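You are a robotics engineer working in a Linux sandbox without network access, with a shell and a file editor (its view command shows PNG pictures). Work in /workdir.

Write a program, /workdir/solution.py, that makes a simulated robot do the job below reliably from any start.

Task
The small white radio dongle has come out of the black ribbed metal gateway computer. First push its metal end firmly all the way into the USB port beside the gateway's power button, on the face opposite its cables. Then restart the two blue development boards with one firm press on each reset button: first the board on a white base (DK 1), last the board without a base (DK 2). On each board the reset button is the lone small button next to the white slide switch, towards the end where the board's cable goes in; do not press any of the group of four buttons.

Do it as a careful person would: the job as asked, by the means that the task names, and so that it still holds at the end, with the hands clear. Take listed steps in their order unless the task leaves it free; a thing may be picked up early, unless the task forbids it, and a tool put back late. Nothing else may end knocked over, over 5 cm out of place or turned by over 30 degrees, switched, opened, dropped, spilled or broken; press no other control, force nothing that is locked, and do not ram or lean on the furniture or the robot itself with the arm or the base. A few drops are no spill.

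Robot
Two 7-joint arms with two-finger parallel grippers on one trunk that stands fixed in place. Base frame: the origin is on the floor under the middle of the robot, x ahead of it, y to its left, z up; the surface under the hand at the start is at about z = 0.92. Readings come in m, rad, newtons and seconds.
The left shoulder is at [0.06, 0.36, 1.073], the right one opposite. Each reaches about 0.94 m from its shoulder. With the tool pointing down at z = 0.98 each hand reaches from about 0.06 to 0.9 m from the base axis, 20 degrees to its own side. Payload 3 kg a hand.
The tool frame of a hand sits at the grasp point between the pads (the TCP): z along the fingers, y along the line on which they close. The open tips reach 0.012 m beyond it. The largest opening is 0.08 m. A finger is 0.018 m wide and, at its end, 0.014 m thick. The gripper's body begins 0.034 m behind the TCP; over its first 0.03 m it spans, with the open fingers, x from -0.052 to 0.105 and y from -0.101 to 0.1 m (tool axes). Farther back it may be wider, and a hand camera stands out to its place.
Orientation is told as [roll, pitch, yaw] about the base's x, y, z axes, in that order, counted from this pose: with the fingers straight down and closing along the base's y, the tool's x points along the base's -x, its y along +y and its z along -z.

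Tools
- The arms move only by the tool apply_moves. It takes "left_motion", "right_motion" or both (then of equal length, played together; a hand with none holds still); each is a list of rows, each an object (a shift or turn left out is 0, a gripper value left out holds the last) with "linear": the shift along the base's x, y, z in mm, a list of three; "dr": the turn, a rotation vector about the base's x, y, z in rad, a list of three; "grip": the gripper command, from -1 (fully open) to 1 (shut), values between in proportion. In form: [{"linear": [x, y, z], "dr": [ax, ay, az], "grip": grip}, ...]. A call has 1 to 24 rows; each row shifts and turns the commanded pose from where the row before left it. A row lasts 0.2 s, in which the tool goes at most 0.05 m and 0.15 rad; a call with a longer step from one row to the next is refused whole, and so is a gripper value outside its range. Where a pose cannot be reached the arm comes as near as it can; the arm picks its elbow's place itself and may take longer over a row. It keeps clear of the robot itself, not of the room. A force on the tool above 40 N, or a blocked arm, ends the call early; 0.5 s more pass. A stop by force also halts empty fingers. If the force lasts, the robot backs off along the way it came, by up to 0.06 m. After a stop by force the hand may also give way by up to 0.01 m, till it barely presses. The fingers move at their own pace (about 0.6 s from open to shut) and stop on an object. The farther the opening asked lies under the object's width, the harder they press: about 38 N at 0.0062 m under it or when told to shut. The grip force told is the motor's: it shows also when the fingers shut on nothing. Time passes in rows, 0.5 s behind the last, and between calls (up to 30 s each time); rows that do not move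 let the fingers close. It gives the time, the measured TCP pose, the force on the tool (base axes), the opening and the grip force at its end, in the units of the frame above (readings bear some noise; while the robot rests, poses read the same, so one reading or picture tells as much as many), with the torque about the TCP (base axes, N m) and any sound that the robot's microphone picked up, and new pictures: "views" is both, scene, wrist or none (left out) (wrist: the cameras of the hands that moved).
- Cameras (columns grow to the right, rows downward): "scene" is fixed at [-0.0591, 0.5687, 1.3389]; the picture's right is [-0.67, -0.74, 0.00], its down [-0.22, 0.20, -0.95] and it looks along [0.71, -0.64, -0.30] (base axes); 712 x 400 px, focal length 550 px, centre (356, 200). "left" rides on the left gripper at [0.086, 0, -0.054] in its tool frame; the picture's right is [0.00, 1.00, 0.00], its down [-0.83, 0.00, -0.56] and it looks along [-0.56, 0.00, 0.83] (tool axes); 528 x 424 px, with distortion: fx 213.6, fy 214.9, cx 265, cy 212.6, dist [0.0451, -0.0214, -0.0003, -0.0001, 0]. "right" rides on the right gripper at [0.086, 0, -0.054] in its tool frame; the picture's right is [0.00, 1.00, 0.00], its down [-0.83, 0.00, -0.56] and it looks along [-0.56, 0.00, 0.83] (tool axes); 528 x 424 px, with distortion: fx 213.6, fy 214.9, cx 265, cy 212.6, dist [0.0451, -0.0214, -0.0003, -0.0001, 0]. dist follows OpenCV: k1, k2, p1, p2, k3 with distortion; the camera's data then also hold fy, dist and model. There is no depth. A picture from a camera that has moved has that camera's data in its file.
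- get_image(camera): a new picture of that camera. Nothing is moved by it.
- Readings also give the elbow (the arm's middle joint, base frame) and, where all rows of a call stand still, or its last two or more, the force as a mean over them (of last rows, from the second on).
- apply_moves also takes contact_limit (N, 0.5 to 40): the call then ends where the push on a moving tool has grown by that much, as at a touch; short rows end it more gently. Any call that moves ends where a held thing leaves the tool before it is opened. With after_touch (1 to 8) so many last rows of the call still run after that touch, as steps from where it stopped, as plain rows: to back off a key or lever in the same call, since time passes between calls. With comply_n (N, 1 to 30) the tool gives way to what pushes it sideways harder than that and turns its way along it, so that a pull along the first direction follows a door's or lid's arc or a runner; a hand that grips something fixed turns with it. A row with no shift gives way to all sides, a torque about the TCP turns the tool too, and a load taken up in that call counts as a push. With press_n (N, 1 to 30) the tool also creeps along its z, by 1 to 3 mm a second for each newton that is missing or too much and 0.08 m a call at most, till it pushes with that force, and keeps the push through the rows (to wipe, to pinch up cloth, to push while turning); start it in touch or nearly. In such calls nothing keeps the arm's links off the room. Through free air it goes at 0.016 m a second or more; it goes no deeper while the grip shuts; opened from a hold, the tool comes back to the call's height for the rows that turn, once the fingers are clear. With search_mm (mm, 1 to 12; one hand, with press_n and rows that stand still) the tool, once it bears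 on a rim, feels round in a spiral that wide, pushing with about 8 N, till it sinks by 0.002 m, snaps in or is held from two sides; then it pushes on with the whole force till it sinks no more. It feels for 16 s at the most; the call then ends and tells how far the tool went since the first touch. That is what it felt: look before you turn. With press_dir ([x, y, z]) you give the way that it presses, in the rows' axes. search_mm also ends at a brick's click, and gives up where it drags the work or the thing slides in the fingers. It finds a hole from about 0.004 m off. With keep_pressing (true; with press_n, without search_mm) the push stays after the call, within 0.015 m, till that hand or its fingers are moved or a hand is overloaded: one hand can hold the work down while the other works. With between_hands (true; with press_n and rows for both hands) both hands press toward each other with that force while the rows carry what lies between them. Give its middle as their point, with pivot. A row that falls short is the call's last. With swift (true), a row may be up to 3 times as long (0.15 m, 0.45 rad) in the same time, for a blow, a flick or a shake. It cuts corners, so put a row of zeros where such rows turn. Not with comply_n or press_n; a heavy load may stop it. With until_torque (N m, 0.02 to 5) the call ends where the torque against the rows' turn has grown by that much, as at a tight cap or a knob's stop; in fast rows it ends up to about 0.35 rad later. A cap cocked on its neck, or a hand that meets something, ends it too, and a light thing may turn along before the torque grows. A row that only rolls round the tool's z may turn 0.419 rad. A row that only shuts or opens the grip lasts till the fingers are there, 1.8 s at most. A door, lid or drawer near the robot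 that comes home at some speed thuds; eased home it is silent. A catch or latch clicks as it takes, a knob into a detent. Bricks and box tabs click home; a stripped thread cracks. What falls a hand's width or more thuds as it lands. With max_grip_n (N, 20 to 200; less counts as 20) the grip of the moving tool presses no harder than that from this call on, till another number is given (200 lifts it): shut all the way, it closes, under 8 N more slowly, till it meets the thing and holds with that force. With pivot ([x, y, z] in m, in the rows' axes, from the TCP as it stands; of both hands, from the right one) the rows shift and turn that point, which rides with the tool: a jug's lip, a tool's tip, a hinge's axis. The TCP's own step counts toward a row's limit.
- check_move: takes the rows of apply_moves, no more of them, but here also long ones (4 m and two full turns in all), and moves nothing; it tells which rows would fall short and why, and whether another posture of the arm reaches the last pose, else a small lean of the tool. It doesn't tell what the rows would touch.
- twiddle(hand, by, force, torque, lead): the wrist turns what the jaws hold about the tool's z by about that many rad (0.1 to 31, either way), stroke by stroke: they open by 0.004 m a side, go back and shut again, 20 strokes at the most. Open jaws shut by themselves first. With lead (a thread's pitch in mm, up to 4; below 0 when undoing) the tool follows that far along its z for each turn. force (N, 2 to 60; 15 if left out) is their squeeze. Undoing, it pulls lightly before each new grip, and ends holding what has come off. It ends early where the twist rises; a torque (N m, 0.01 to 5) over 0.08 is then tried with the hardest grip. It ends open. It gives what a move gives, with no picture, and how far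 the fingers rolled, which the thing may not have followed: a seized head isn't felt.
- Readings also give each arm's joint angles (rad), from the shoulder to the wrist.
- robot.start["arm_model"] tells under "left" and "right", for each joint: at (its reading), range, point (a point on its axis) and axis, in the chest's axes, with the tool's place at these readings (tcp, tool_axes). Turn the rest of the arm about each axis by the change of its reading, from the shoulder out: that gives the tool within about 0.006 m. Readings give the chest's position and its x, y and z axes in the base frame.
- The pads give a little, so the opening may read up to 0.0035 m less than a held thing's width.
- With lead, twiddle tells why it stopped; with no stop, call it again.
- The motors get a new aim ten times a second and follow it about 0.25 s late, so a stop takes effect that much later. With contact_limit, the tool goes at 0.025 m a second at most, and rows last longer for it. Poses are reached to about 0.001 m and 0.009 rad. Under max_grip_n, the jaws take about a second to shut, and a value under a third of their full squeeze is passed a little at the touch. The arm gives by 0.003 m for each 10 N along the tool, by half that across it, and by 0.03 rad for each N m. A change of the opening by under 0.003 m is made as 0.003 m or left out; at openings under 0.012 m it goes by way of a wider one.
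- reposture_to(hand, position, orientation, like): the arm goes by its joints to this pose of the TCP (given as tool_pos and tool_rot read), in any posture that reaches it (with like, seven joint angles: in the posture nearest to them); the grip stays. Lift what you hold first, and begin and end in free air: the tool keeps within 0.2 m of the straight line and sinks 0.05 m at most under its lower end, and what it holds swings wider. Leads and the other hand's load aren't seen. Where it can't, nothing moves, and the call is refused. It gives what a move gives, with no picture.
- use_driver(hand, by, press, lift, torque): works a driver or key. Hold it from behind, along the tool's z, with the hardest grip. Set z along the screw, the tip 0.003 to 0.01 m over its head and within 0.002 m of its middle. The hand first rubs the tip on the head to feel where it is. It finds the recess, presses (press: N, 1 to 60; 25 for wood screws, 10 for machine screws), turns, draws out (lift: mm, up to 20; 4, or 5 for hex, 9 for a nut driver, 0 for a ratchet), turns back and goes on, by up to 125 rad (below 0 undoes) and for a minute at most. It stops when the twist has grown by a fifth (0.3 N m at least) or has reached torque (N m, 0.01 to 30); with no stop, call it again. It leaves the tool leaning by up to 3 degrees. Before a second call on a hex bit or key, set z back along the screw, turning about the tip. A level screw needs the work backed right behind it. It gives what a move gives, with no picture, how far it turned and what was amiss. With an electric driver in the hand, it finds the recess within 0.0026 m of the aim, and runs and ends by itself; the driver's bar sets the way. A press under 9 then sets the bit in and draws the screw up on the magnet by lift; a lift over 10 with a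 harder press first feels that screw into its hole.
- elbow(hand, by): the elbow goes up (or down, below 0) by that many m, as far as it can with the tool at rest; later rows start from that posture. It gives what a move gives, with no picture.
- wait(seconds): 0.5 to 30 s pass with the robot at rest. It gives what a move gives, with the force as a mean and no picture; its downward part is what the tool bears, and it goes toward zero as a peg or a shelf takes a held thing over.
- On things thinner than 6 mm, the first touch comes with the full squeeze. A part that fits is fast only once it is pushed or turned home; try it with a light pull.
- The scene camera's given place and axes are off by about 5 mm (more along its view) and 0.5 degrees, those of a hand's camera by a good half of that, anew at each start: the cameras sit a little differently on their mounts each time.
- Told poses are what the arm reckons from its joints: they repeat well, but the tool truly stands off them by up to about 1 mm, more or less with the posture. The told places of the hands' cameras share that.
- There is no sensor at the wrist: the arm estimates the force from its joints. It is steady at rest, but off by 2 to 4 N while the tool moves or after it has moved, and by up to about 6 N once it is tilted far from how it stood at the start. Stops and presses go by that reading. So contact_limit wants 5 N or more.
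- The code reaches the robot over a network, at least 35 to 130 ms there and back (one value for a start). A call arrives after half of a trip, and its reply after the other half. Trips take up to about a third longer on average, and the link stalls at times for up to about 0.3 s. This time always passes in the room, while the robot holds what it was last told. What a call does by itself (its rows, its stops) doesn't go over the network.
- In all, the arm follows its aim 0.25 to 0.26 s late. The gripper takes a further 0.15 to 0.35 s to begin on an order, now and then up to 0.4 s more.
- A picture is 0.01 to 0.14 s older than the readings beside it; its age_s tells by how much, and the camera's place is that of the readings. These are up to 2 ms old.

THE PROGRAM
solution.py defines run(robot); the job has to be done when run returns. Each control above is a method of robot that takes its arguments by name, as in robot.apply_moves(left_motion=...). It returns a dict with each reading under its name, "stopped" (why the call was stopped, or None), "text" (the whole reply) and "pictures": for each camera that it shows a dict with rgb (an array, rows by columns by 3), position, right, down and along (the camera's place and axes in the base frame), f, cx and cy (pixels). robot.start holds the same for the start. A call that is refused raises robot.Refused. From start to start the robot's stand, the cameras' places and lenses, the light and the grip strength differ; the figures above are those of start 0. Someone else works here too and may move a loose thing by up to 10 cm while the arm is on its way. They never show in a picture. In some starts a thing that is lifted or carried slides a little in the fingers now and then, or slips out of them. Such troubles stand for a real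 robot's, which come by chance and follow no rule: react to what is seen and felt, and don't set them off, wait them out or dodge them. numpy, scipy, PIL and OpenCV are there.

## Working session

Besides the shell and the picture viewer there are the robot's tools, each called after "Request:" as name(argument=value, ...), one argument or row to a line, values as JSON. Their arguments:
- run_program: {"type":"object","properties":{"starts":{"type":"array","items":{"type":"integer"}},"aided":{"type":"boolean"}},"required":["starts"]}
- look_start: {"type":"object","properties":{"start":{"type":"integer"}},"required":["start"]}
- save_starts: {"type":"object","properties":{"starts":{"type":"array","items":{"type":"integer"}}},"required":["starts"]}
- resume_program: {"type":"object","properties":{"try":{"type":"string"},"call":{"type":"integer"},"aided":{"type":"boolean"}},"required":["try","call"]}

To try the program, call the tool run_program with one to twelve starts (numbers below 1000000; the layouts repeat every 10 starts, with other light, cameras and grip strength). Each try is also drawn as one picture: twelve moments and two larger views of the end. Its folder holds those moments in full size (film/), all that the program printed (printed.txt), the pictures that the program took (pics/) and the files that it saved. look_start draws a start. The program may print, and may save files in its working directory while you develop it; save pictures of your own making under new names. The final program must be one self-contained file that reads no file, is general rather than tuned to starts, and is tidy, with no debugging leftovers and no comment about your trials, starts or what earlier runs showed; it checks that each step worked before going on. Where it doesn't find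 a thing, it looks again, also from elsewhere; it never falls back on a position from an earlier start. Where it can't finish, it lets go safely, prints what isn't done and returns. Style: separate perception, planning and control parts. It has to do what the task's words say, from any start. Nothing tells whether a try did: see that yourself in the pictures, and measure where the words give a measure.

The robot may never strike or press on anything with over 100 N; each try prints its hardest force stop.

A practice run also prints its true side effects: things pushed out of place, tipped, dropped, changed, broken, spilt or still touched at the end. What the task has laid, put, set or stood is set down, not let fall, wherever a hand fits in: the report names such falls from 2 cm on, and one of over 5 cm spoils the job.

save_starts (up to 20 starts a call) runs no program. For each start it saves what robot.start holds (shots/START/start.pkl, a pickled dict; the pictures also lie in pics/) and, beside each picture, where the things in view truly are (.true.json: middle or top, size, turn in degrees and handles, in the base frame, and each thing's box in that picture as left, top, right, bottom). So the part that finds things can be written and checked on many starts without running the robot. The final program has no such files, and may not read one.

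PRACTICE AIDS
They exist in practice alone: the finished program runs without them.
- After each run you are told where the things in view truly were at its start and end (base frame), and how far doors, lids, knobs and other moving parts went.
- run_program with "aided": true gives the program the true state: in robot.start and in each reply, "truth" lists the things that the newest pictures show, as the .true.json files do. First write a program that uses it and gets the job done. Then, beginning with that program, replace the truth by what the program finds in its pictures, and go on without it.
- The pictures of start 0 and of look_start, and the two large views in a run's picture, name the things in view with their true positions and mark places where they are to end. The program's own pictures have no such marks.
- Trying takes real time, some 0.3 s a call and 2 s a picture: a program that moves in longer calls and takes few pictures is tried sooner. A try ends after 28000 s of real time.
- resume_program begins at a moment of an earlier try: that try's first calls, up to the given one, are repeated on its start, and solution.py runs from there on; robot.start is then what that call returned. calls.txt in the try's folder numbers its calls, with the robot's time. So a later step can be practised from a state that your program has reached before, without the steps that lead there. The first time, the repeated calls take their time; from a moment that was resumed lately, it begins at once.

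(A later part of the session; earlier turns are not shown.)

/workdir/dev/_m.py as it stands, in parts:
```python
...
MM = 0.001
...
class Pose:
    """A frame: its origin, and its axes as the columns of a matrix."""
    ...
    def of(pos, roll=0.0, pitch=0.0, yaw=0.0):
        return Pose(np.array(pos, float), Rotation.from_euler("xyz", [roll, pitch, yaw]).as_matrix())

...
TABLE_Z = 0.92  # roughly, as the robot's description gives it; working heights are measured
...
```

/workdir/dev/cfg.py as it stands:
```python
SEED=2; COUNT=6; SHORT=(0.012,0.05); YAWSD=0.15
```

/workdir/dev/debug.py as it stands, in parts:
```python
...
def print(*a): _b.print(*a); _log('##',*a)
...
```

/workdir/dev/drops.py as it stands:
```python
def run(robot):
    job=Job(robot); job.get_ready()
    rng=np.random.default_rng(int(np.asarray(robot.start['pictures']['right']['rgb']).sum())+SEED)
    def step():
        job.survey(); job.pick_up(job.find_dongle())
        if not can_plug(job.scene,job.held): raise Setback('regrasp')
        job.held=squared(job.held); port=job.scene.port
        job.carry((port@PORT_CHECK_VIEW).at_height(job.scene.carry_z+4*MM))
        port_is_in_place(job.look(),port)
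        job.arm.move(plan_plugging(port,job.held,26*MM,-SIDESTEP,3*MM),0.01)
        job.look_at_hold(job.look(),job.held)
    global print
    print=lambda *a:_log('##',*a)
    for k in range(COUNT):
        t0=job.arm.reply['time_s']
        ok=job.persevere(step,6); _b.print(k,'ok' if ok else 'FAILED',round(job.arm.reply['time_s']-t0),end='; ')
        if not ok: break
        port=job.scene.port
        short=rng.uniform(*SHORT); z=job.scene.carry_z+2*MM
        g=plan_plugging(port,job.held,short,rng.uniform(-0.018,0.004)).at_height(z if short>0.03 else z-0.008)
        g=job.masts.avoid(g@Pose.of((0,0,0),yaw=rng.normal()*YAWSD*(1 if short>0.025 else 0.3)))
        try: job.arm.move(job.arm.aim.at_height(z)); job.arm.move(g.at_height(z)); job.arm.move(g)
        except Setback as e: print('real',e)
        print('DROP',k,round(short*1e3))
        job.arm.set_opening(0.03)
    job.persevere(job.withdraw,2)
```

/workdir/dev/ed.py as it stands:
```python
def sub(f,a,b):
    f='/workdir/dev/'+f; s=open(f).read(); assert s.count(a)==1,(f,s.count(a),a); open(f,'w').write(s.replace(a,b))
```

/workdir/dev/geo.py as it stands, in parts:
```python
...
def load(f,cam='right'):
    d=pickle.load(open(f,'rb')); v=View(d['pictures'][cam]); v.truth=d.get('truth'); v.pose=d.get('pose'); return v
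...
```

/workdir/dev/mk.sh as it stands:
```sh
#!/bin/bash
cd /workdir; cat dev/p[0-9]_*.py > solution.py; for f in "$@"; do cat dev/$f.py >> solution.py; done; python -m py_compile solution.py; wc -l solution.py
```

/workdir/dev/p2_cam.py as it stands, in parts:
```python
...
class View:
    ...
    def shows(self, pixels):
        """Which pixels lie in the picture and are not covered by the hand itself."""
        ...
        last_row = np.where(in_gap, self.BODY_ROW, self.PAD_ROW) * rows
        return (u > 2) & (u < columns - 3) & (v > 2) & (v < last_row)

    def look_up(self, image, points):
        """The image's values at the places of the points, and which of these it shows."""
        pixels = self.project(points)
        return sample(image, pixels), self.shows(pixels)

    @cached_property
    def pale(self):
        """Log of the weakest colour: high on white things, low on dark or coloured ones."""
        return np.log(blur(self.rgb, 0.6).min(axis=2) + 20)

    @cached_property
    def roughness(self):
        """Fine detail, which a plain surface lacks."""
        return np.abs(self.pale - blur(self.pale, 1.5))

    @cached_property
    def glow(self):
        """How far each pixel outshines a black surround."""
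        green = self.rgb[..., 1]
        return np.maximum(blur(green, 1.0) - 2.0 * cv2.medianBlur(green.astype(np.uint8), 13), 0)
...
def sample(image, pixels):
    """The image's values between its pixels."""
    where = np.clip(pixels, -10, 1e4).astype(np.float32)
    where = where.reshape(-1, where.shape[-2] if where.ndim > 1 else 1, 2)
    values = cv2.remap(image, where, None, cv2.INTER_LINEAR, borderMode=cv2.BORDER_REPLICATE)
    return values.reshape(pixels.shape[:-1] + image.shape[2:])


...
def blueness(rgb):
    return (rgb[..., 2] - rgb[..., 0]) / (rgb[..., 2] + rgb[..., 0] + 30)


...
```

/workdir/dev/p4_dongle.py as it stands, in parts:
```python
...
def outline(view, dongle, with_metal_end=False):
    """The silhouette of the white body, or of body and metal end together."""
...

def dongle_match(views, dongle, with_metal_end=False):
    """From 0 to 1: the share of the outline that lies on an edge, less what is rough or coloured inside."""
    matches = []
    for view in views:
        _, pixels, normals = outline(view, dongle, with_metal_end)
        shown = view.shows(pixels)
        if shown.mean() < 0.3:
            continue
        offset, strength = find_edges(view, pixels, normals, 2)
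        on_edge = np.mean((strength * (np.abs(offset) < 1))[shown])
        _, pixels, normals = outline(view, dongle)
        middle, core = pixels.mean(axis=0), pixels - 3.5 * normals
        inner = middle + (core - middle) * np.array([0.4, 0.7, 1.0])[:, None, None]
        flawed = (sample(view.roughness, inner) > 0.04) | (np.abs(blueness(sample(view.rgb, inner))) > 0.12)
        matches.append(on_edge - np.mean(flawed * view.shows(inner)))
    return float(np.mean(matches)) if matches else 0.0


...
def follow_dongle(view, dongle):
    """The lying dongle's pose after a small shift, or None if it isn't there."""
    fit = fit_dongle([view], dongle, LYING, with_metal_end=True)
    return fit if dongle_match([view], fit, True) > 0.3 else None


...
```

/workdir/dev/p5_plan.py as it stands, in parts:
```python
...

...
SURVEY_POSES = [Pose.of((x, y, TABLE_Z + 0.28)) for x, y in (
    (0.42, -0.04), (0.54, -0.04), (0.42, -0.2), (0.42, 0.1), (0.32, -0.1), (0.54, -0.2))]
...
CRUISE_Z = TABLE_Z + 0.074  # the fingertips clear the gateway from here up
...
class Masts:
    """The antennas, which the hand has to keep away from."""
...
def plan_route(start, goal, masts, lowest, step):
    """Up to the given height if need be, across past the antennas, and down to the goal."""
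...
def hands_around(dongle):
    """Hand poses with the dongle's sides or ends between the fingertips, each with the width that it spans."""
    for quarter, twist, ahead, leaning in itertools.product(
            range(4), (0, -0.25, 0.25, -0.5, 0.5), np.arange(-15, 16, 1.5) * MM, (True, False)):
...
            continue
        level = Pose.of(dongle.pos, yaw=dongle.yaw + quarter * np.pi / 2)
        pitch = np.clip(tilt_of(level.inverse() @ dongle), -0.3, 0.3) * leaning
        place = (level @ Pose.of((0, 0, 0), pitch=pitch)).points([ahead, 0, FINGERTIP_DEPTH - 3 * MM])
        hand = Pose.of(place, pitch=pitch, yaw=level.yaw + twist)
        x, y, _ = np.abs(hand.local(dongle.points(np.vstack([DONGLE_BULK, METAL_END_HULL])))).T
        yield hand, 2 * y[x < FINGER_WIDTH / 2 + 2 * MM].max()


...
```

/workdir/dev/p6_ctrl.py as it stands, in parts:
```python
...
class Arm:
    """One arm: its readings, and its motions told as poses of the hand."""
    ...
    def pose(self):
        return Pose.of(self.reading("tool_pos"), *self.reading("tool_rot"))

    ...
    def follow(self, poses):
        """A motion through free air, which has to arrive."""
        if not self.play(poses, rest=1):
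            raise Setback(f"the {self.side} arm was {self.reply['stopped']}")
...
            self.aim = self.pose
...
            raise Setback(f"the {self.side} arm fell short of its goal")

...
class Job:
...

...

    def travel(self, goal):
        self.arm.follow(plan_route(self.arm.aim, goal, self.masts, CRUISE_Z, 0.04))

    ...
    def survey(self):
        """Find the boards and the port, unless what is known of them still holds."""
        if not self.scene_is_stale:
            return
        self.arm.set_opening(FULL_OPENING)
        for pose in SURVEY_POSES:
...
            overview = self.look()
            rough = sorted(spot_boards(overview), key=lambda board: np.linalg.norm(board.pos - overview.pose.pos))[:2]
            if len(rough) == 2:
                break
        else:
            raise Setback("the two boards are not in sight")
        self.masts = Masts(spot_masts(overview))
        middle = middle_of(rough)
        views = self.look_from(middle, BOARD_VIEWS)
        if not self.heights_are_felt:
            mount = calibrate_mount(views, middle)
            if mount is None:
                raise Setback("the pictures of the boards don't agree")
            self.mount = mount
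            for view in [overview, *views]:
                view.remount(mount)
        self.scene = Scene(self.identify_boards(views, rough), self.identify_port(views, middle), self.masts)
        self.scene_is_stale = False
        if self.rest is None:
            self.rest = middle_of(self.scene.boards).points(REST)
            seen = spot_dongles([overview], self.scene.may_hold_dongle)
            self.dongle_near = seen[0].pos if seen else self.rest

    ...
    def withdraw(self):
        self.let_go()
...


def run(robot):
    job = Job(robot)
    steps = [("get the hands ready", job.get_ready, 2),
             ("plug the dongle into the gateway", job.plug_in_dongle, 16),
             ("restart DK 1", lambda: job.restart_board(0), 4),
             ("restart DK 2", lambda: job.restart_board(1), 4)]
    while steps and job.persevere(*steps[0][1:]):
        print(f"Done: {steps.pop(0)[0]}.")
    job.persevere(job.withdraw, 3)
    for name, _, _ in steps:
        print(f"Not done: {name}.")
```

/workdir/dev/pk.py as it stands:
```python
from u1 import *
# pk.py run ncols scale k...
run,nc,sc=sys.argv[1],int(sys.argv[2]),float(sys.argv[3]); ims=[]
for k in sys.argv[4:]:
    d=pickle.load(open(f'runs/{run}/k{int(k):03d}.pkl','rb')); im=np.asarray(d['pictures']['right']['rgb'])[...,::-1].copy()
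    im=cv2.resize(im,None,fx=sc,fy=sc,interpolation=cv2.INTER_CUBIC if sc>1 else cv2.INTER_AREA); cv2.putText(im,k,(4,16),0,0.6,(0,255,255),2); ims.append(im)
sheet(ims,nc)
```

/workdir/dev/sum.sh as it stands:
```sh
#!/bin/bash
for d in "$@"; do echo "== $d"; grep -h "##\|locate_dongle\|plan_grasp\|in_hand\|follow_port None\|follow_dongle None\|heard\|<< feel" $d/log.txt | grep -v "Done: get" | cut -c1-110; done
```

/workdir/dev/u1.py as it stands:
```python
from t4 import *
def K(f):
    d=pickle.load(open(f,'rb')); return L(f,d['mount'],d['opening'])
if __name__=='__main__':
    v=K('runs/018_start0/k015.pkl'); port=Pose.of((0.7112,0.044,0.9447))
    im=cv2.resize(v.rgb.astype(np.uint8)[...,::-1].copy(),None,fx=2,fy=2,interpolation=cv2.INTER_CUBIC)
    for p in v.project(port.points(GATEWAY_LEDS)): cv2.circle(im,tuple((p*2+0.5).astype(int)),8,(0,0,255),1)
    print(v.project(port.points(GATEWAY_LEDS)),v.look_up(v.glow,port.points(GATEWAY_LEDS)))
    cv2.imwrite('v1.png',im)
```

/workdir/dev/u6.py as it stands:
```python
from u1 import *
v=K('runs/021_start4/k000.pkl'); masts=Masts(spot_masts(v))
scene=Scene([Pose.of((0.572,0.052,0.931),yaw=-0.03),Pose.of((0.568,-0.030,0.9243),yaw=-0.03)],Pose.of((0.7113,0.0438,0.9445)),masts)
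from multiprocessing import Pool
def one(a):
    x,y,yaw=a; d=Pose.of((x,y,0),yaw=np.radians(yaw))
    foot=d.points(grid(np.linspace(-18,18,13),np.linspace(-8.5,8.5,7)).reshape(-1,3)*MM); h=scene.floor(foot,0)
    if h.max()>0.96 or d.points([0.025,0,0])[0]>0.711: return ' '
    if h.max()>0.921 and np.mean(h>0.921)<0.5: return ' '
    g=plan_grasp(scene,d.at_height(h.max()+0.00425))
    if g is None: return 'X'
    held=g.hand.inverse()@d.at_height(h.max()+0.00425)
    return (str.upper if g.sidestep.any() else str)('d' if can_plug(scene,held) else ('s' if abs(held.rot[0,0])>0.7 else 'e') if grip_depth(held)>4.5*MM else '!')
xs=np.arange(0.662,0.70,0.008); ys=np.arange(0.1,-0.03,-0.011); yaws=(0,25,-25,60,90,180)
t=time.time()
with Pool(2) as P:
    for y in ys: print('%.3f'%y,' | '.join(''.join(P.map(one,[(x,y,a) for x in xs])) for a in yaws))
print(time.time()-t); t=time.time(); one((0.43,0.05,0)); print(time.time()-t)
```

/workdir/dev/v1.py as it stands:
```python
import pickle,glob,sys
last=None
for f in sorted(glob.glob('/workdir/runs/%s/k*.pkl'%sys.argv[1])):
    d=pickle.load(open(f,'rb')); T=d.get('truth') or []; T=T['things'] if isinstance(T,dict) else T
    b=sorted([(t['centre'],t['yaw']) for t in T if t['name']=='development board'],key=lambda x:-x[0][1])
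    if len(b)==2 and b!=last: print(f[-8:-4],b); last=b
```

Request:
resume_program(
  try="027_start30",
  call=169,
)

```text
start 30: the program ran to its end; ended at 242 s after 0 calls; force stops 0; side effects: none; picture: runs/029_start30/film.png
truly, at the start (base frame, m): radio dongle middle [0.431, 0.05, 0.924], turned -90.0 degrees; antenna middle [0.593, 0.27, 1.052], turned -90.0 degrees; antenna middle [0.593, 0.321, 1.052], turned -90.0 degrees; antenna middle [0.592, 0.218, 1.053], turned -90.0 degrees; antenna middle [0.643, 0.269, 1.052], turned -90.0 degrees; antenna middle [0.644, 0.321, 1.053], turned -90.0 degrees; antenna middle [0.643, 0.218, 1.052], turned -90.0 degrees; antenna middle [0.592, 0.167, 1.052], turned -90.0 degrees; antenna middle [0.642, 0.166, 1.053], turned -90.0 degrees; pack 02 battery plug middle [0.572, 0.428, 1.032], turned -179.0 degrees; battery lead middle [0.564, 0.418, 0.997]; sensor node middle [0.573, 0.269, 0.94], turned -90.0 degrees; battery lead middle [0.673, 0.213, 0.964]; battery lead middle [0.679, 0.26, 0.958]; pack 08 battery plug middle [0.669, 0.254, 0.954], turned 172.0 degrees; battery lead middle [0.671, 0.341, 0.96]
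truly, at the end (base frame, m): radio dongle middle [0.651, 0.02, 0.93], turned 117.0 degrees; gateway front port middle [0.712, 0.044, 0.944], turned -90.0 degrees; antenna middle [0.642, 0.166, 1.053], turned -90.0 degrees; antenna middle [0.592, 0.167, 1.052], turned -90.0 degrees; antenna middle [0.643, 0.218, 1.052], turned -90.0 degrees; board cable middle [0.777, 0.084, 0.954]; gateway computer middle [0.768, 0.016, 0.943], turned -90.0 degrees; board plug middle [0.656, 0.063, 0.932], turned 93.0 degrees; gateway power button middle [0.711, 0.07, 0.932], slid to -0.0 (shut 0.0, open 0.002); antenna middle [0.592, 0.218, 1.053], turned -90.0 degrees; board plug middle [0.648, -0.028, 0.925], turned 88.0 degrees; development board middle [0.574, 0.054, 0.929], turned -87.0 degrees; uplink plug middle [0.847, 0.012, 0.948], turned 90.0 degrees; pack 02 battery plug middle [0.572, 0.428, 1.032], turned -179.0 degrees; ribbon cable connector middle [0.614, -0.082, 0.923], turned -65.0 degrees; development board middle [0.568, -0.03, 0.926], turned -92.0 degrees
truly, parts that move: laptop escape key slides from 0 (shut) to 2 (open) mm: -0 at the start, -0 to -0 on the way, -0 at the end; gateway power button slides from 0 (shut) to 2 (open) mm: -0 at the start, -0 to -0 on the way, -0 at the end
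time_s: 241.7
left_tool_pos: [0.42, 0.4499, 1.28]
left_tool_rot: [0.0, 0.0, -0.002]
left_ft_force: [-0.1, 0.4, 0.9]
left_ft_torque: [0.0, -0.05, -0.02]
left_gripper_width: 0.0801
left_grip_force: 0.1
left_joint angles: [-0.033, -0.564, -0.145, 2.073, -0.079, 1.625, -0.162]
left_elbow: [-0.0401, 0.3687, 1.384]
right_tool_pos: [0.6851, 0.0177, 1.1903]
right_tool_rot: [0.007, -0.002, 0.002]
right_ft_force: [-0.1, 0.2, 0.0]
right_ft_torque: [0.09, 0.03, 0.02]
right_gripper_width: 0.0796
right_grip_force: 0.2
right_joint angles: [0.377, 0.827, 0.473, 0.553, -0.347, 1.798, 0.625]
right_elbow: [0.309, -0.2208, 1.2331]
right hand out of reach, approached as far as the arm can: row 5 (row 5: the arm is stretched; short by 0.008 m and 0.0 rad)
right joints allow a turn about the tool's z of: [1.396, -4.189]
chest position: [0.0001, 0.0003, 1.073]
chest axes: [[1.0, 0.0, -0.0001], [0.0, 1.0, -0.0002], [0.0001, 0.0002, 1.0]]
[[-2.86234, 2.86234], [-1.72788, 1.72788], [-2.86234, 2.86234], [0.10472, 3.03687], [-2.86234, 2.86234], [-0.57596, 3.12414], [-3.64774, 2.07694]]
```

```bash
cd /workdir; dev/mk.sh
```

```text
1371 solution.py
```

```bash
cd /workdir/dev; python - <<'E'
from ed import sub
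sub('p5_plan.py','if quarter % 2 and (twist or abs(ahead) > 6 * MM):','if quarter % 2 and abs(ahead) > 5 * MM:')
sub('p6_ctrl.py','''        if np.linalg.norm(self.pose.pos - self.aim.pos) > 0.01:
            self.aim = self.pose
            raise Setback''','''        miss = np.linalg.norm(self.pose.pos - self.aim.pos)
        if miss > 4 * MM:
            self.aim = self.pose
        if miss > 0.02:
            raise Setback''')
sub('p6_ctrl.py','''            self.arm.follow(plan_route(self.arm.aim, pose, self.masts, pose.pos[2], 0.04))
            overview''','''            self.travel(pose)
            overview''')
sub('p6_ctrl.py','''    def park_left_hand(self):
        left = Arm(self.robot, "left")
        parked = Pose.of((0.42, 0.45, TABLE_Z + 0.36))
        left.follow(plan_route(left.aim, parked, Masts(), parked.pos[2], 0.04))
''','''    def get_ready(self):
        """Park the left hand and raise the right one, both above whatever stands on the table."""
        for arm, goal in ((Arm(self.robot, "left"), PARKED), (self.arm, SURVEY_POSES[0])):
            arm.follow(plan_route(arm.aim, goal, Masts(), goal.pos[2], 0.04))
''')
sub('p5_plan.py','''SURVEY_POSES = [''','''PARKED = Pose.of((0.42, 0.45, TABLE_Z + 0.36))
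SURVEY_POSES = [''')
sub('p6_ctrl.py','("park the left hand", job.park_left_hand, 2)','("get the hands ready", job.get_ready, 2)')
sub('p6_ctrl.py','self.arm.follow(plan_route(self.arm.aim, SURVEY_POSES[0], self.masts, CRUISE_Z, 0.04))','self.travel(SURVEY_POSES[0])')
sub('drops.py','job.park_left_hand()','job.get_ready()')
E
sed -i 's/Done: park/Done: get/' sum.sh; cd ..; dev/mk.sh; cd dev; python u6.py
```

```text
1374 solution.py
0.100 XSD   | eeSS  | XSDD  | sssEE | ddssE | XSSS 
0.089 XSD   | XXSS  | XSDD  | XXXEE | dsXEE | XSSS 
0.078 XSD   |  XSS  |  SDD  |  XXEE | XXEEE | XSSS 
0.067   D   |    D  |  SDD  |    EE |   EEE |   SS 
0.056       |    D  |    D  |   EEE |   EEE |    S 
0.045       |   DD  |    D  |   EEE |   EEE |    S 
0.034 SDD   |  SDD  |   DD  |  EEEE |   EEE | SSSS 
0.023 SDD   |  SDD  |  DDD  | XEEEE | XEEEE | SSSS 
0.012 ddd   | dddD  | dddD  | XEEEE | XXEEE | ssss 
0.001 ddd   | dddd  | ssdd  | XEEeE | XeEeE | ssss 
-0.010 ddd   |   dd  | sddd  |   eee |  eeee | ssss 
-0.021       |   dd  |   dd  |   eee |  eeee |    s 
65.30539989471436
1.0308775901794434
```

```bash
cd /workdir; echo 'SEED=3; COUNT=8; SHORT=(0.02,0.19); YAWSD=0.3' > dev/cfg.py; dev/mk.sh debug cfg drops
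```

```text
1443 solution.py
```

Request:
run_program(
  starts=[33,18],
  aided=true,
)

```text
start 33: the program ran to its end; ended at 456 s after 329 calls; force stops 0; side effects: none; picture: runs/030_start33/film.png
truly, at the start (base frame, m): radio dongle middle [0.381, 0.0, 0.924], turned -90.0 degrees; gateway front port middle [0.662, -0.006, 0.944], turned -90.0 degrees; left board reset button middle [0.515, 0.028, 0.934], slid to -0.0 (shut 0.0, open 0.001); right board reset button middle [0.511, -0.054, 0.927], slid to -0.0 (shut 0.0, open 0.001); antenna middle [0.593, 0.219, 1.052], turned -90.0 degrees; antenna middle [0.593, 0.168, 1.052], turned -90.0 degrees; antenna middle [0.594, 0.271, 1.053], turned -90.0 degrees; antenna middle [0.592, 0.116, 1.053], turned -90.0 degrees; antenna middle [0.543, 0.22, 1.052], turned -90.0 degrees; antenna middle [0.542, 0.168, 1.053], turned -90.0 degrees; antenna middle [0.543, 0.271, 1.052], turned -90.0 degrees; laptop escape key middle [0.585, -0.305, 0.948], slid to -0.0 (shut 0.0, open 0.002); antenna middle [0.542, 0.117, 1.052], turned -90.0 degrees; laptop network plug middle [0.651, -0.316, 0.936], turned 90.0 degrees; link cable middle [0.696, -0.184, 0.925]; antistatic bag middle [0.557, -0.222, 0.929], turned -90.0 degrees
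truly, at the end (base frame, m): radio dongle middle [0.595, -0.022, 0.934], turned 68.0 degrees; antenna middle [0.542, 0.117, 1.052], turned -90.0 degrees; pack 02 battery plug middle [0.522, 0.378, 1.032], turned -179.0 degrees; antenna middle [0.592, 0.116, 1.053], turned -90.0 degrees; antenna middle [0.542, 0.168, 1.053], turned -90.0 degrees; development board middle [0.521, 0.002, 0.929], turned -92.0 degrees; ribbon cable connector middle [0.468, -0.134, 0.923], turned -35.0 degrees; development board middle [0.518, -0.08, 0.926], turned -92.0 degrees; pack 01 battery plug middle [0.504, 0.45, 0.99], turned -174.0 degrees; ribbon cable middle [0.516, -0.128, 0.922]; battery lead middle [0.514, 0.368, 0.997]; antenna middle [0.593, 0.168, 1.052], turned -90.0 degrees; ribbon cable connector middle [0.564, -0.132, 0.923], turned -65.0 degrees; board plug middle [0.604, 0.004, 0.932], turned 88.0 degrees; board plug middle [0.598, -0.078, 0.925], turned 88.0 degrees; antenna middle [0.543, 0.271, 1.052], turned -90.0 degrees
truly, parts that move: left board reset button slides from 0 (shut) to 1 (open) mm: -0 at the start, -0 to -0 on the way, -0 at the end; right board reset button slides from 0 (shut) to 1 (open) mm: -0 at the start, -0 to -0 on the way, -0 at the end; laptop escape key slides from 0 (shut) to 2 (open) mm: -0 at the start, -0 to -0 on the way, -0 at the end; laptop lid turns from 0 (shut) to 135 (open) degrees: 113.5 at the start, 113.5 to 113.5 on the way, 113.5 at the end; laptop refresh key slides from 0 (shut) to 2 (open) mm: -0 at the start, -0 to -0 on the way, -0 at the end; right board switch slides from 0 (shut) to 5 (open) mm: 5 at the start, 5 to 5 on the way, 5 at the end; left board switch slides from 0 (shut) to 5 (open) mm: 5 at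 the start, 5 to 5 on the way, 5 at the end; right board third button slides from 0 (shut) to 1 (open) mm: -0 at the start, -0 to -0 on the way, -0 at the end
0 ok 59; 1 ok 30; 2 ok 30; 3 ok 69; 4 ok 31; 5 ok 91; 6 ok 65; 7 ok 31;

start 18: the program ran to its end; ended at 824 s after 549 calls; force stops 0; side effects: board was pushed out of place; picture: runs/030_start18/film.png
truly, at the start (base frame, m): radio dongle middle [0.431, 0.05, 0.924], turned -90.0 degrees; gateway front port middle [0.712, 0.044, 0.944], turned -90.0 degrees; antenna middle [0.593, 0.321, 1.052], turned -90.0 degrees; antenna middle [0.593, 0.27, 1.052], turned -90.0 degrees; antenna middle [0.644, 0.321, 1.053], turned -90.0 degrees; antenna middle [0.643, 0.269, 1.052], turned -90.0 degrees; antenna middle [0.592, 0.218, 1.053], turned -90.0 degrees; pack 02 battery plug middle [0.572, 0.428, 1.032], turned -179.0 degrees; antenna middle [0.643, 0.218, 1.052], turned -90.0 degrees; battery lead middle [0.564, 0.418, 0.997]; antenna middle [0.592, 0.167, 1.052], turned -90.0 degrees; antenna middle [0.642, 0.166, 1.053], turned -90.0 degrees; battery lead middle [0.671, 0.341, 0.96]; sensor node middle [0.574, 0.321, 0.94], turned -90.0 degrees; laptop escape key middle [0.635, -0.255, 0.948], slid to -0.0 (shut 0.0, open 0.002); battery pack middle [0.614, 0.408, 0.949], turned -90.0 degrees
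truly, at the end (base frame, m): radio dongle middle [0.515, 0.023, 0.929], turned 79.0 degrees; gateway front port middle [0.712, 0.044, 0.944], turned -90.0 degrees; pack 02 battery plug middle [0.572, 0.428, 1.032], turned -179.0 degrees; ribbon cable connector middle [0.518, -0.084, 0.923], turned -35.0 degrees; development board middle [0.519, 0.073, 0.929], turned -109.0 degrees; development board middle [0.568, -0.03, 0.926], turned -92.0 degrees; ribbon cable middle [0.566, -0.078, 0.922]; antenna middle [0.592, 0.167, 1.052], turned -90.0 degrees; battery lead middle [0.564, 0.418, 0.997]; pack 01 battery plug middle [0.554, 0.5, 0.99], turned -174.0 degrees; antenna middle [0.593, 0.321, 1.052], turned -90.0 degrees; board plug middle [0.598, 0.05, 0.932], turned 71.0 degrees; ribbon cable connector middle [0.614, -0.082, 0.923], turned -65.0 degrees; antistatic bag middle [0.607, -0.172, 0.929], turned -90.0 degrees; antenna middle [0.642, 0.166, 1.053], turned -90.0 degrees; antenna middle [0.593, 0.27, 1.052], turned -90.0 degrees
truly, parts that move: laptop escape key slides from 0 (shut) to 2 (open) mm: -0 at the start, -0 to -0 on the way, -0 at the end; laptop refresh key slides from 0 (shut) to 2 (open) mm: -0 at the start, -0 to -0 on the way, -0 at the end; laptop space key slides from 0 (shut) to 2 (open) mm: -0 at the start, -0 to -0 on the way, -0 at the end; laptop lid turns from 0 (shut) to 135 (open) degrees: 113.5 at the start, 113.5 to 113.5 on the way, 113.5 at the end; left board reset button slides from 0 (shut) to 1 (open) mm: -0 at the start, -0 to -0 on the way, -0 at the end; right board reset button slides from 0 (shut) to 1 (open) mm: -0 at the start, -0 to -0 on the way, -0 at the end; right board switch slides from 0 (shut) to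 5 (open) mm: 5 at the start, 5 to 5 on the way, 5 at the end; right board third button slides from 0 (shut) to 1 (open) mm: -0 at the start, -0 to -0 on the way, -0 at the end
0 ok 60; 1 ok 32; 2 ok 33; 3 ok 141; 4 ok 100; 5 ok 32; 6 FAILED 382;
```

```bash
cd /workdir; dev/mk.sh; for r in $(ls runs | tail -2); do dev/sum.sh runs/$r | grep -v "in_hand\|feel_h"; python dev/v1.py $r | cut -c1-40 | tail -2; done
```

```text
1374 solution.py
== runs/030_start18
  > locate_dongle <[431.2  50.7 925.9] [-0.1  0.1  0.1]>
  > plan_grasp <[434.2  50.7 934.9] [0.  0.1 0.1]> open 39 side 0 merit 10.7
## DROP 0 156
  > locate_dongle <[534.2  47.3 939.4] [ -2.3 -12.8  -5.1]>
  > plan_grasp <[537.2  47.  949.7] [ 0.   0.  -5.1]> open 39 side 0 merit 10.1
## DROP 1 152
  > locate_dongle <[536.3  44.2 939.8] [ -9.8 -10.4  33.8]>
  > plan_grasp <[537.4  44.9 950.1] [  0.  -10.4  19.5]> open 46 side 0 merit 7.2
## DROP 2 103
  > locate_dongle <[583.8  55.4 939.6] [-18.8  -3.5  -4.9]>
  > plan_grasp <[583.5  52.4 951. ] [ 0.   0.  85.1]> open 71 side 0 merit 5.7
## Setback: regrasp.
  > locate_dongle None
  > locate_dongle None
  > locate_dongle <[422.7 193.2 914.7] [-55.7  -3.8 -90.8]>
  > plan_grasp None
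## Setback: the fingers have no room around the dongle.
  > locate_dongle <[445.2  72.1 924. ] [-0.   0.   8.7]>
  > plan_grasp <[448.2  72.5 933. ] [0.  0.  8.7]> open 39 side 0 merit 10.7
## DROP 3 45
  > locate_dongle <[652.6  20.  929.8] [39.4  1.3 42.4]>
  > plan_grasp <[651.6  21.1 947. ] [  0.    0.  -47.6]> open 57 side 11 merit 1.6
## Setback: regrasp.
  > locate_dongle <[446.1  14.6 924. ] [-0.   0.1 16. ]>
  > plan_grasp <[449.   15.4 933. ] [ 0.   0.1 16. ]> open 39 side 0 merit 10.7
## Setback: the fingers met something beside the dongle.
  > locate_dongle <[446.2  14.7 924. ] [-0.   0.1 16. ]>
  > plan_grasp <[449.1  15.5 932.9] [-0.   0.1 16. ]> open 39 side 0 merit 10.7
## DROP 4 182
  > locate_dongle <[510.7  47.  942.2] [-0.4  0.2 -3.9]>
  > plan_grasp <[513.7  46.7 951.2] [-0.   0.2 -3.9]> open 39 side 0 merit 10.7
## DROP 5 181
  > locate_dongle None
  > locate_dongle None
  > locate_dongle None
  > locate_dongle None
  > locate_dongle None
  > locate_dongle None
  > locate_dongle None
  > locate_dongle None
  > locate_dongle None
  > locate_dongle None
## Setback: the dongle is not in sight.
## Setback: the right arm fell short of its goal.
  > locate_dongle None
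  > locate_dongle None
  > locate_dongle <[422.3 201.  913.5] [-61.4  -0.4 -90.1]>
  > plan_grasp None
## Setback: the fingers have no room around the dongle.
  > locate_dongle None
  > locate_dongle None
  > locate_dongle None
  > locate_dongle None
  > locate_dongle <[515.8  23.9 929.4] [-89.9  -0.1 169.3]>
  > plan_grasp <[515.   19.9 943.3] [ -0.  -17.2  79.3]> open 70 side 0 merit 6.9
  > follow_dongle None
## Setback: the dongle is no longer where it lay.
  > locate_dongle None
  > locate_dongle None
  > locate_dongle None
  > locate_dongle None
  > locate_dongle None
  > locate_dongle <[515.9  24.1 929. ] [-89.8   0.2 169.3]>
  > plan_grasp <[515.2  20.  943.3] [  0.  -17.2  79.3]> open 70 side 0 merit 6.9
  > follow_dongle None
## Setback: the dongle is no longer where it lay.
  > locate_dongle <[422.8 192.  914.4] [-53.8  -2.7 -90.8]>
  > plan_grasp None
## Setback: the fingers have no room around the dongle.
k076 [([0.518, 0.065, 0.929], -104.0), (
k082 [([0.519, 0.073, 0.929], -109.0), (
== runs/030_start33
  > locate_dongle <[381.6  -0.9 924. ] [-0.   0.   0.2]>
  > plan_grasp <[384.6  -0.8 933. ] [0.  0.  0.2]> open 39 side 0 merit 10.7
## DROP 0 69
  > locate_dongle <[582.4 -15.5 939.5] [ 3.6 14.5  4.6]>
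  > plan_grasp <[586.9 -15.2 948.5] [0.  0.  4.6]> open 39 side 0 merit 8.9
## DROP 1 141
  > locate_dongle <[492.7 -21.8 940.9] [ -0.1 -18.9   7.4]>
  > plan_grasp <[492.9 -21.8 950.4] [  0.  -17.2   7.4]> open 39 side 0 merit 10.7
## DROP 2 118
  > locate_dongle <[525.2  -9.5 942. ] [-22.1  -9.8  11.8]>
  > plan_grasp <[525.2  -9.5 951.2] [  0.    0.  116.1]> open 72 side 0 merit 6.0
## Setback: regrasp.
  > locate_dongle <[396.7 -36.5 924.3] [ -0.   -0.  -16.3]>
  > plan_grasp <[399.6 -37.4 933.3] [  0.   -0.  -16.3]> open 39 side 0 merit 10.7
## DROP 3 148
  > locate_dongle <[485.2  -9.  939.8] [ -1.7 -12.5 -10. ]>
  > plan_grasp <[486.7  -9.2 949.9] [  0.   0. -10.]> open 39 side 0 merit 9.8
## DROP 4 117
  > locate_dongle <[524.1  -2.3 942.1] [-13.3   7.7  21.1]>
  > plan_grasp <[524.6  -3.7 951.2] [ 0.   0.  96.8]> open 71 side 0 merit 6.0
## Setback: regrasp.
  > locate_dongle <[396.4 -37.3 924.3] [ 0.   0.  15.9]>
  > plan_grasp <[399.2 -36.5 933.3] [-0.   0.  15.9]> open 39 side 0 merit 10.7
  > follow_dongle None
## Setback: the dongle is no longer where it lay.
  > locate_dongle <[401.9 -92.  924.3] [ 0.  0. 17.]>
  > plan_grasp <[404.7 -91.1 933.3] [ 0.  0. 17.]> open 39 side 0 merit 10.7
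## DROP 5 63
  > locate_dongle <[595.  -22.8 934.9] [-16.8  26.4 -38. ]>
  > plan_grasp <[584.4 -14.5 951.2] [  0.   0. -38.]> open 26 side 3 merit 1.8
## Setback: regrasp.
  > locate_dongle <[395.9 -37.4 924.3] [-0.  -0.  -0.8]>
  > plan_grasp <[398.9 -37.4 933.3] [-0.  -0.  -0.8]> open 39 side 0 merit 10.7
## DROP 6 125
  > locate_dongle <[518.6 -15.6 942.2] [  0.7  -0.9 -23. ]>
  > plan_grasp <[521.3 -16.8 951.3] [  0.   -0.9 -23. ]> open 39 side 0 merit 10.6
## DROP 7 70
k000 [([0.522, 0.002, 0.929], -92.0), ([
k082 [([0.521, 0.002, 0.929], -92.0), ([
```

```bash
cd /workdir; python dev/v1.py 030_start18 | cut -c1-40; awk '/DROP 2/,/no room/' runs/030_start18/log.txt | tail -n +17 | head -36 | cut -c1-150; echo ....; awk '/DROP 3/,/set_down/' runs/030_start18/log.txt | tail -n 16 | cut -c1-130
```

```text
k000 [([0.572, 0.052, 0.929], -92.0), ([
k032 [([0.572, 0.054, 0.929], -92.0), ([
k076 [([0.518, 0.065, 0.929], -104.0), (
k082 [([0.519, 0.073, 0.929], -109.0), (
  > locate_dongle <[583.8  55.4 939.6] [-18.8  -3.5  -4.9]>
>> pick_up
  > plan_grasp <[583.5  52.4 951. ] [ 0.   0.  85.1]> open 71 side 0 merit 5.7
168.3 [584.   51.8 975.1] [-0.  0. 85.] F[-0.7  0.  -0.1] w79.5 g0  
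169.3 [584.   51.8 975.2] [-0.  0. 85.] F[-0.7  0.  -0.1] w70.5 g0  
  pic k039 ([0.583, 0.054, 0.94], -6.0, 94)
  > follow_dongle <[583.7  55.9 939.5] [-18.8  -3.5  -4.8]>
170.9 [584.   51.9 960. ] [-0.  0. 85.] F[-0.3 -0.2 -0.3] w70.5 g0  
171.9 [583.6  52.7 959.9] [ 0.  0. 85.] F[-0.5 -0.2 -0.1] w70.5 g0  
172.9 [583.   51.7 960.6] [-0. -0. 85.] F[-1.3 -0.6  0.4] w70.5 g0  
174.6 [583.   51.9 950.6] [-0. -0. 85.] F[-0.6  0.   0.4] w70.5 g0  
176.3 [583.   51.9 950.8] [-0. -0. 85.] F[-0.5 -0.1  0.3] w37.2 g38  
## Setback: regrasp.
>> set_down
  > plan_set_down <[446.    7.4 934.5] [  0.  -17.2  90.2]>
179.1 [444.9   7.3 940.6] [ -0. -17.  90.] F[-0.3 -1.2  1.4] w37.2 g38  
181.2 [445.4   7.1 935. ] [ -0. -17.  90.] F[-0.4 -0.5  0.7] w37.2 g38  the force on the tool changed by  
182.4 [445.4   7.1 935. ] [ -0. -17.  90.] F[-1.  -0.2  0.7] w37.2 g38  the force on the tool changed by  
183.7 [445.3   7.1 935. ] [ -0. -17.  90.] F[-1.  -0.2  0.6] w57.3 g0  
185.1 [445.1   6.9 994.4] [ -0. -17.  90.] F[ 0.  -0.6  0.9] w57.3 g0  
>> find_dongle
186.3 [445.1   7.  994.4] [ -0. -17.  90.] F[-0.1 -0.7  0.9] w80.0 g0  
190.3 [ 395.7   -5.2 1090.2] [0. 0. 0.] F[ 0.2 -0.9  0.3] w80.0 g0  
  pic k040 ([0.446, 0.013, 0.924], -1.0, 90)
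191.9 [ 486.4  -26.3 1069.6] [0. 0. 0.] F[-0.3 -0.3  1.1] w80.0 g0  
  pic k041 ([0.446, 0.013, 0.924], -1.0, 90)
  > spot_dongles [<[446.2  13.8 925.2] [5.4 8.5 0.7]> <[344.6 170.2 929.3] [-4.7 -1.4 81.9]> <[417.2 197.2 922.1] [ 65.9 -18.6 101.3]> <[610.1 -65.8 9
197.2 [456.   14.5 999.6] [-0.  0. 74.] F[-0.5 -0.7  1.1] w80.0 g0  
  pic k042 ([0.445, 0.071, 0.924], 9.0, 90)
201.4 [465.8  -6.3 999.7] [  0.   0. -29.] F[ 0.5 -0.5  0.2] w80.0 g0  
  pic k043 ([0.445, 0.071, 0.924], 9.0, 90)
203.3 [480.5  13.7 999.9] [-0.  0. -0.] F[-0.1 -1.2  0.6] w80.0 g0  
  pic k044 ([0.445, 0.071, 0.924], 9.0, 90)
  > locate_dongle None
206.8 [353.8 170.4 999.8] [ 0. -0. 74.] F[-0.6  1.2 -0.7] w80.0 g0  
  pic k045 ([0.445, 0.071, 0.924], 9.0, 90)
....
>> pick_up
  > plan_grasp <[651.6  21.1 947. ] [  0.    0.  -47.6]> open 57 side 11 merit 1.6
313.1 [643.6  13.6 970.8] [  0.   0. -47.] F[-0.4 -1.5  1.3] w80.0 g0  
314.3 [643.7  13.6 970.8] [  0.   0. -47.] F[-0.4 -1.5  1.2] w57.0 g0  
  pic k075 ([0.652, 0.019, 0.929], 43.0, 90)
  > follow_dongle <[651.5  20.8 930.9] [39.2  2.9 40.6]>
315.4 [644.   14.  950.8] [  0.   0. -47.] F[-0.9 -1.1  1.5] w57.0 g0  
316.5 [643.4  13.1 952.1] [ -0.  -0. -47.] F[-0.8 -1.1  1.1] w57.0 g0  
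317.5 [644.1  14.  952. ] [  0.   0. -48.] F[-0.7 -0.9  1.6] w57.0 g0  
318.7 [651.6  21.  951.1] [  0.   0. -48.] F[-0.9 -1.4  1.3] w57.0 g0  
319.7 [652.3  21.7 952.4] [ -0.  -0. -47.] F[-1.4 -1.1  1.6] w57.0 g0  
320.8 [651.3  21.1 952.5] [ -0.   0. -48.] F[-1.8 -0.7  0.6] w57.0 g0  
322.0 [651.7  21.  947.6] [ -0.   0. -48.] F[-1.6 -0.1  1.5] w57.0 g0  
323.9 [651.6  21.  947.7] [ -0.   0. -48.] F[-1.6  0.   1.1] w36.5 g37  
## Setback: regrasp.
>> set_down
```

```bash
cd /workdir; grep -n -B1 "follow_dongle None" runs/030_start18/log.txt | cut -c1-70; grep -B1 "locate_dongle <\[422\|locate_dongle <\[515" runs/030_start18/log.txt | cut -c1-70; awk '/DROP 5/,/not in sight/' runs/030_start18/log.txt | grep -A0 -B1 spot_d | cut -c1-200
```

```text
640-  pic k183 ([0.515, 0.023, 0.929], 169.0, 90)
641:  > follow_dongle None
--
706-  pic k208 ([0.515, 0.023, 0.929], 169.0, 90)
707:  > follow_dongle None
  pic k052 ([0.445, 0.071, 0.924], 9.0, 90)
  > locate_dongle <[422.7 193.2 914.7] [-55.7  -3.8 -90.8]>
--
  pic k152 ([0.515, 0.023, 0.929], 169.0, 90)
  > locate_dongle <[422.3 201.  913.5] [-61.4  -0.4 -90.1]>
--
  pic k182 ([0.515, 0.023, 0.929], 169.0, 90)
  > locate_dongle <[515.8  23.9 929.4] [-89.9  -0.1 169.3]>
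--
  pic k207 ([0.515, 0.023, 0.929], 169.0, 90)
  > locate_dongle <[515.9  24.1 929. ] [-89.8   0.2 169.3]>
--
  pic k213 ([0.515, 0.023, 0.929], 169.0, 90)
  > locate_dongle <[422.8 192.  914.4] [-53.8  -2.7 -90.8]>
  pic k099 ([0.515, 0.023, 0.929], 169.0, 90)
  > spot_dongles [<[362.7   8.6 952.4] [-4.1  4.  90.5]> <[388.3 -94.7 935.9] [88.7  2.3 90. ]> <[386.5 201.5 930.8] [88.9 -3.1 90.7]> <[603.  -65.3 926.8] [89.6  5.6 -1.4]> <[445.4 118.1 935.6] [ 5.6
--
  pic k107 ([0.515, 0.023, 0.929], 169.0, 90)
  > spot_dongles [<[416.3 197.5 924. ] [ 65.7 -15.5  99.1]> <[345.2 153.9 953.3] [-5.  22.1 82.6]> <[352.9 225.3 922.2] [-1.5 10.5 89.8]> <[391.3 217.  936. ] [ -3.2 -21.2 100.3]> <[606.2 -64.8 926. ]
--
  pic k115 ([0.515, 0.023, 0.929], 169.0, 90)
  > spot_dongles [<[659.4 -40.4 927.7] [122.6   9.7   0.2]> <[487.9 132.2 931. ] [ 5.5 24.7 97. ]> <[607.5 -64.3 931.9] [95.9 18.5 -5.1]>]
--
  pic k123 ([0.515, 0.023, 0.929], 169.0, 90)
  > spot_dongles [<[640.1 -40.4 929. ] [ 12.5  26.  -18.2]> <[428.2  97.2 925.1] [ 0.1 28.3  0.4]> <[420.5 201.2 916. ] [101.4  -1.5 -87.7]> <[714.5 164.5 929.9] [ 93.7   4.1 -22.8]> <[515.4  23.9 929
--
  pic k131 ([0.515, 0.023, 0.929], 169.0, 90)
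  > spot_dongles [<[355.5  77.2 937.5] [100.   -5.8  91.3]> <[672.3 -21.3 930.2] [ -2.4  -6.4 -28.7]> <[395.1 100.3 940.3] [ 87.6 -23.5  99.5]> <[604.8  10.2 925.9] [  7.7 -17.4  -9.3]>]
```

```bash
cd /workdir/dev; python pk.py 030_start18 3 0.9 52 98 99 181 182 183
```

```text
(no output)
```

View /workdir/v1.png

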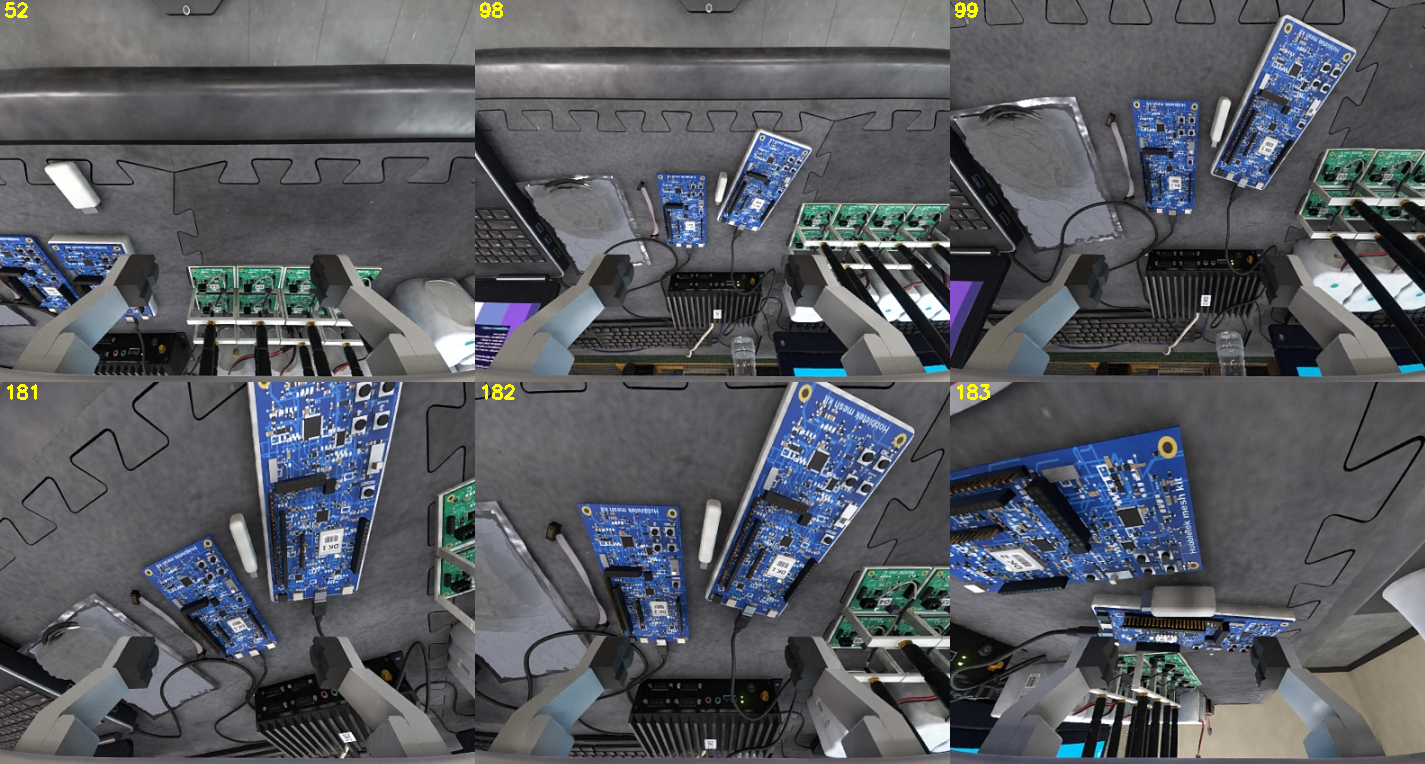

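```bash
cd /workdir/dev; python - <<'E'
from ed import sub
sub('p2_cam.py','''    @cached_property
    def roughness(self):
''','''    @cached_property
    def usual_paleness(self):
        return float(np.median(self.pale))

    @cached_property
    def roughness(self):
''')
sub('p4_dongle.py','''def dongle_match(views, dongle, with_metal_end=False):
    """From 0 to 1: the share of the outline that lies on an edge, less what is rough or coloured inside."""
''','''def blemish(view, dongle):
    """The share of the body's place in the view that isn't plain white, but rough, coloured or dark."""
    _, pixels, normals = outline(view, dongle)
    middle = pixels.mean(axis=0)
    core = pixels - np.minimum(3.5, 0.6 * np.sum((pixels - middle) * normals, axis=1))[:, None] * normals
    inner = middle + (core - middle) * np.array([0.4, 0.7, 1.0])[:, None, None]
    flawed = ((sample(view.roughness, inner) > 0.04) | (np.abs(blueness(sample(view.rgb, inner))) > 0.12)
              | (sample(view.pale, inner) < view.usual_paleness + 0.2))
    return np.mean(flawed * view.shows(inner))


def dongle_match(views, dongle, with_metal_end=False):
    """Up to 1: the share of the outline that lies on an edge, less the blemish inside it."""
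''')
sub('p4_dongle.py','''        on_edge = np.mean((strength * (np.abs(offset) < 1))[shown])
        _, pixels, normals = outline(view, dongle)
        middle, core = pixels.mean(axis=0), pixels - 3.5 * normals
        inner = middle + (core - middle) * np.array([0.4, 0.7, 1.0])[:, None, None]
        flawed = (sample(view.roughness, inner) > 0.04) | (np.abs(blueness(sample(view.rgb, inner))) > 0.12)
        matches.append(on_edge - np.mean(flawed * view.shows(inner)))
''','''        matches.append(np.mean((strength * (np.abs(offset) < 1))[shown]) - blemish(view, dongle))
''')
sub('p4_dongle.py','''    return fit if dongle_match([view], fit, True) > 0.3 else None
''','''    if dongle_match([view], fit, True) > 0.3:
        return fit
    return dongle if blemish(view, dongle) < 0.25 else None  # before something white, its outline is faint
''')
E
cd ..; dev/mk.sh; cat > dev/v2.py <<'E'
from u1 import *
import re,glob
from multiprocessing import Pool
def P(line):
    v=[float(x) for x in re.findall(r'-?\d+\.?\d*',line.split('<')[1])[:6]]; return Pose.of(np.array(v[:3])/1e3,*np.radians(v[3:]))
def margin(v,d):
    _,px,n=outline(v,d); m=px.mean(0); inner=m+(px-3.5*n-m)*np.array([0.4,0.7,1.0])[:,None,None]
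    s=v.shows(inner); return np.percentile(sample(v.pale,inner)[s],15)-v.usual_paleness if s.any() else 9
for run in sys.argv[1:]:
    ks=[]; out={'locate_dongle':[],'follow_dongle':[],'locate_in_hand':[]}
    for l in open(f'runs/{run}/log.txt'):
        m=re.search(r'pic (k\d+)',l)
        if m: ks.append(f'runs/{run}/{m.group(1)}.pkl')
        for n in out:
            if '> '+n+' <' in l:
                d=P(l); vs=[K(k) for k in ks[-3 if n=='locate_dongle' else -1:]]
                if n=='locate_in_hand':
                    p,R=pickle.load(open(ks[-1],'rb'))['pose']; d=Pose(p,R@np.diag([-1,1,-1.]))@d
                out[n].append((round(min(margin(v,d) for v in vs),2),round(dongle_match(vs,d,True),2)))
    print(run,*[(n[-6:],[(float(a),float(b)) for a,b in sorted(o)[:4]]) for n,o in out.items()])
E
cd dev; python v2.py 027_start30 027_start19 030_start18 030_start33 024_start18 021_start2 021_start4
```

```text
1386 solution.py
027_start30 ('dongle', [(0.10999999940395355, 0.55), (0.11999999731779099, 0.66), (0.550000011920929, 0.81), (0.5699999928474426, 0.75)]) ('dongle', [(0.0, 0.22), (0.30000001192092896, 0.62), (0.3700000047683716, 0.57), (0.41999998688697815, 0.83)]) ('n_hand', [(0.23000000417232513, 0.63), (0.23999999463558197, 0.69), (0.25999999046325684, 0.67), (0.25999999046325684, 0.71)])
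027_start19 ('dongle', [(0.550000011920929, 0.61), (0.6000000238418579, 0.8), (0.6200000047683716, 0.9), (0.6399999856948853, 0.73)]) ('dongle', [(0.4399999976158142, 0.76), (0.4399999976158142, 0.77), (0.46000000834465027, 0.87), (0.46000000834465027, 0.88)]) ('n_hand', [(0.25, 0.77), (0.25, 0.79), (0.27000001072883606, 0.82), (0.2800000011920929, 0.83)])
030_start18 ('dongle', [(-0.029999999329447746, -0.59), (-0.009999999776482582, -0.59), (0.029999999329447746, -0.58), (0.05000000074505806, 0.47)]) ('dongle', [(0.2199999988079071, 0.69), (0.3700000047683716, 0.81), (0.4099999964237213, 0.89), (0.5099999904632568, 0.8)]) ('n_hand', [(0.14000000059604645, 0.67), (0.20000000298023224, 0.72), (0.2199999988079071, 0.77), (0.28999999165534973, 0.86)])
030_start33 ('dongle', [(0.38999998569488525, 0.74), (0.5, 0.82), (0.5199999809265137, 0.87), (0.5400000214576721, 0.82)]) ('dongle', [(0.38999998569488525, 0.77), (0.4099999964237213, 0.84), (0.4300000071525574, 0.92), (0.44999998807907104, 0.68)]) ('n_hand', [(0.25, 0.75), (0.25, 0.75), (0.2800000011920929, 0.77), (0.3199999928474426, 0.8)])
024_start18 ('dongle', [(0.6299999952316284, 0.83), (0.6600000262260437, 0.75), (0.6800000071525574, 0.69), (0.6800000071525574, 0.71)]) ('dongle', [(0.5099999904632568, 0.89)]) ('n_hand', [(0.2800000011920929, 0.8)])
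021_start2 ('dongle', [(0.4300000071525574, 0.82), (0.5699999928474426, 0.81), (0.6499999761581421, 0.9), (0.6800000071525574, 0.87)]) ('dongle', [(0.4300000071525574, 0.87), (0.46000000834465027, 0.89), (0.4699999988079071, 0.85), (0.5, 0.55)]) ('n_hand', [(0.25999999046325684, 0.87)])
021_start4 ('dongle', [(0.6100000143051147, 0.88)]) ('dongle', [(0.5600000023841858, 0.95)]) ('n_hand', [(0.3199999928474426, 0.72)])
```

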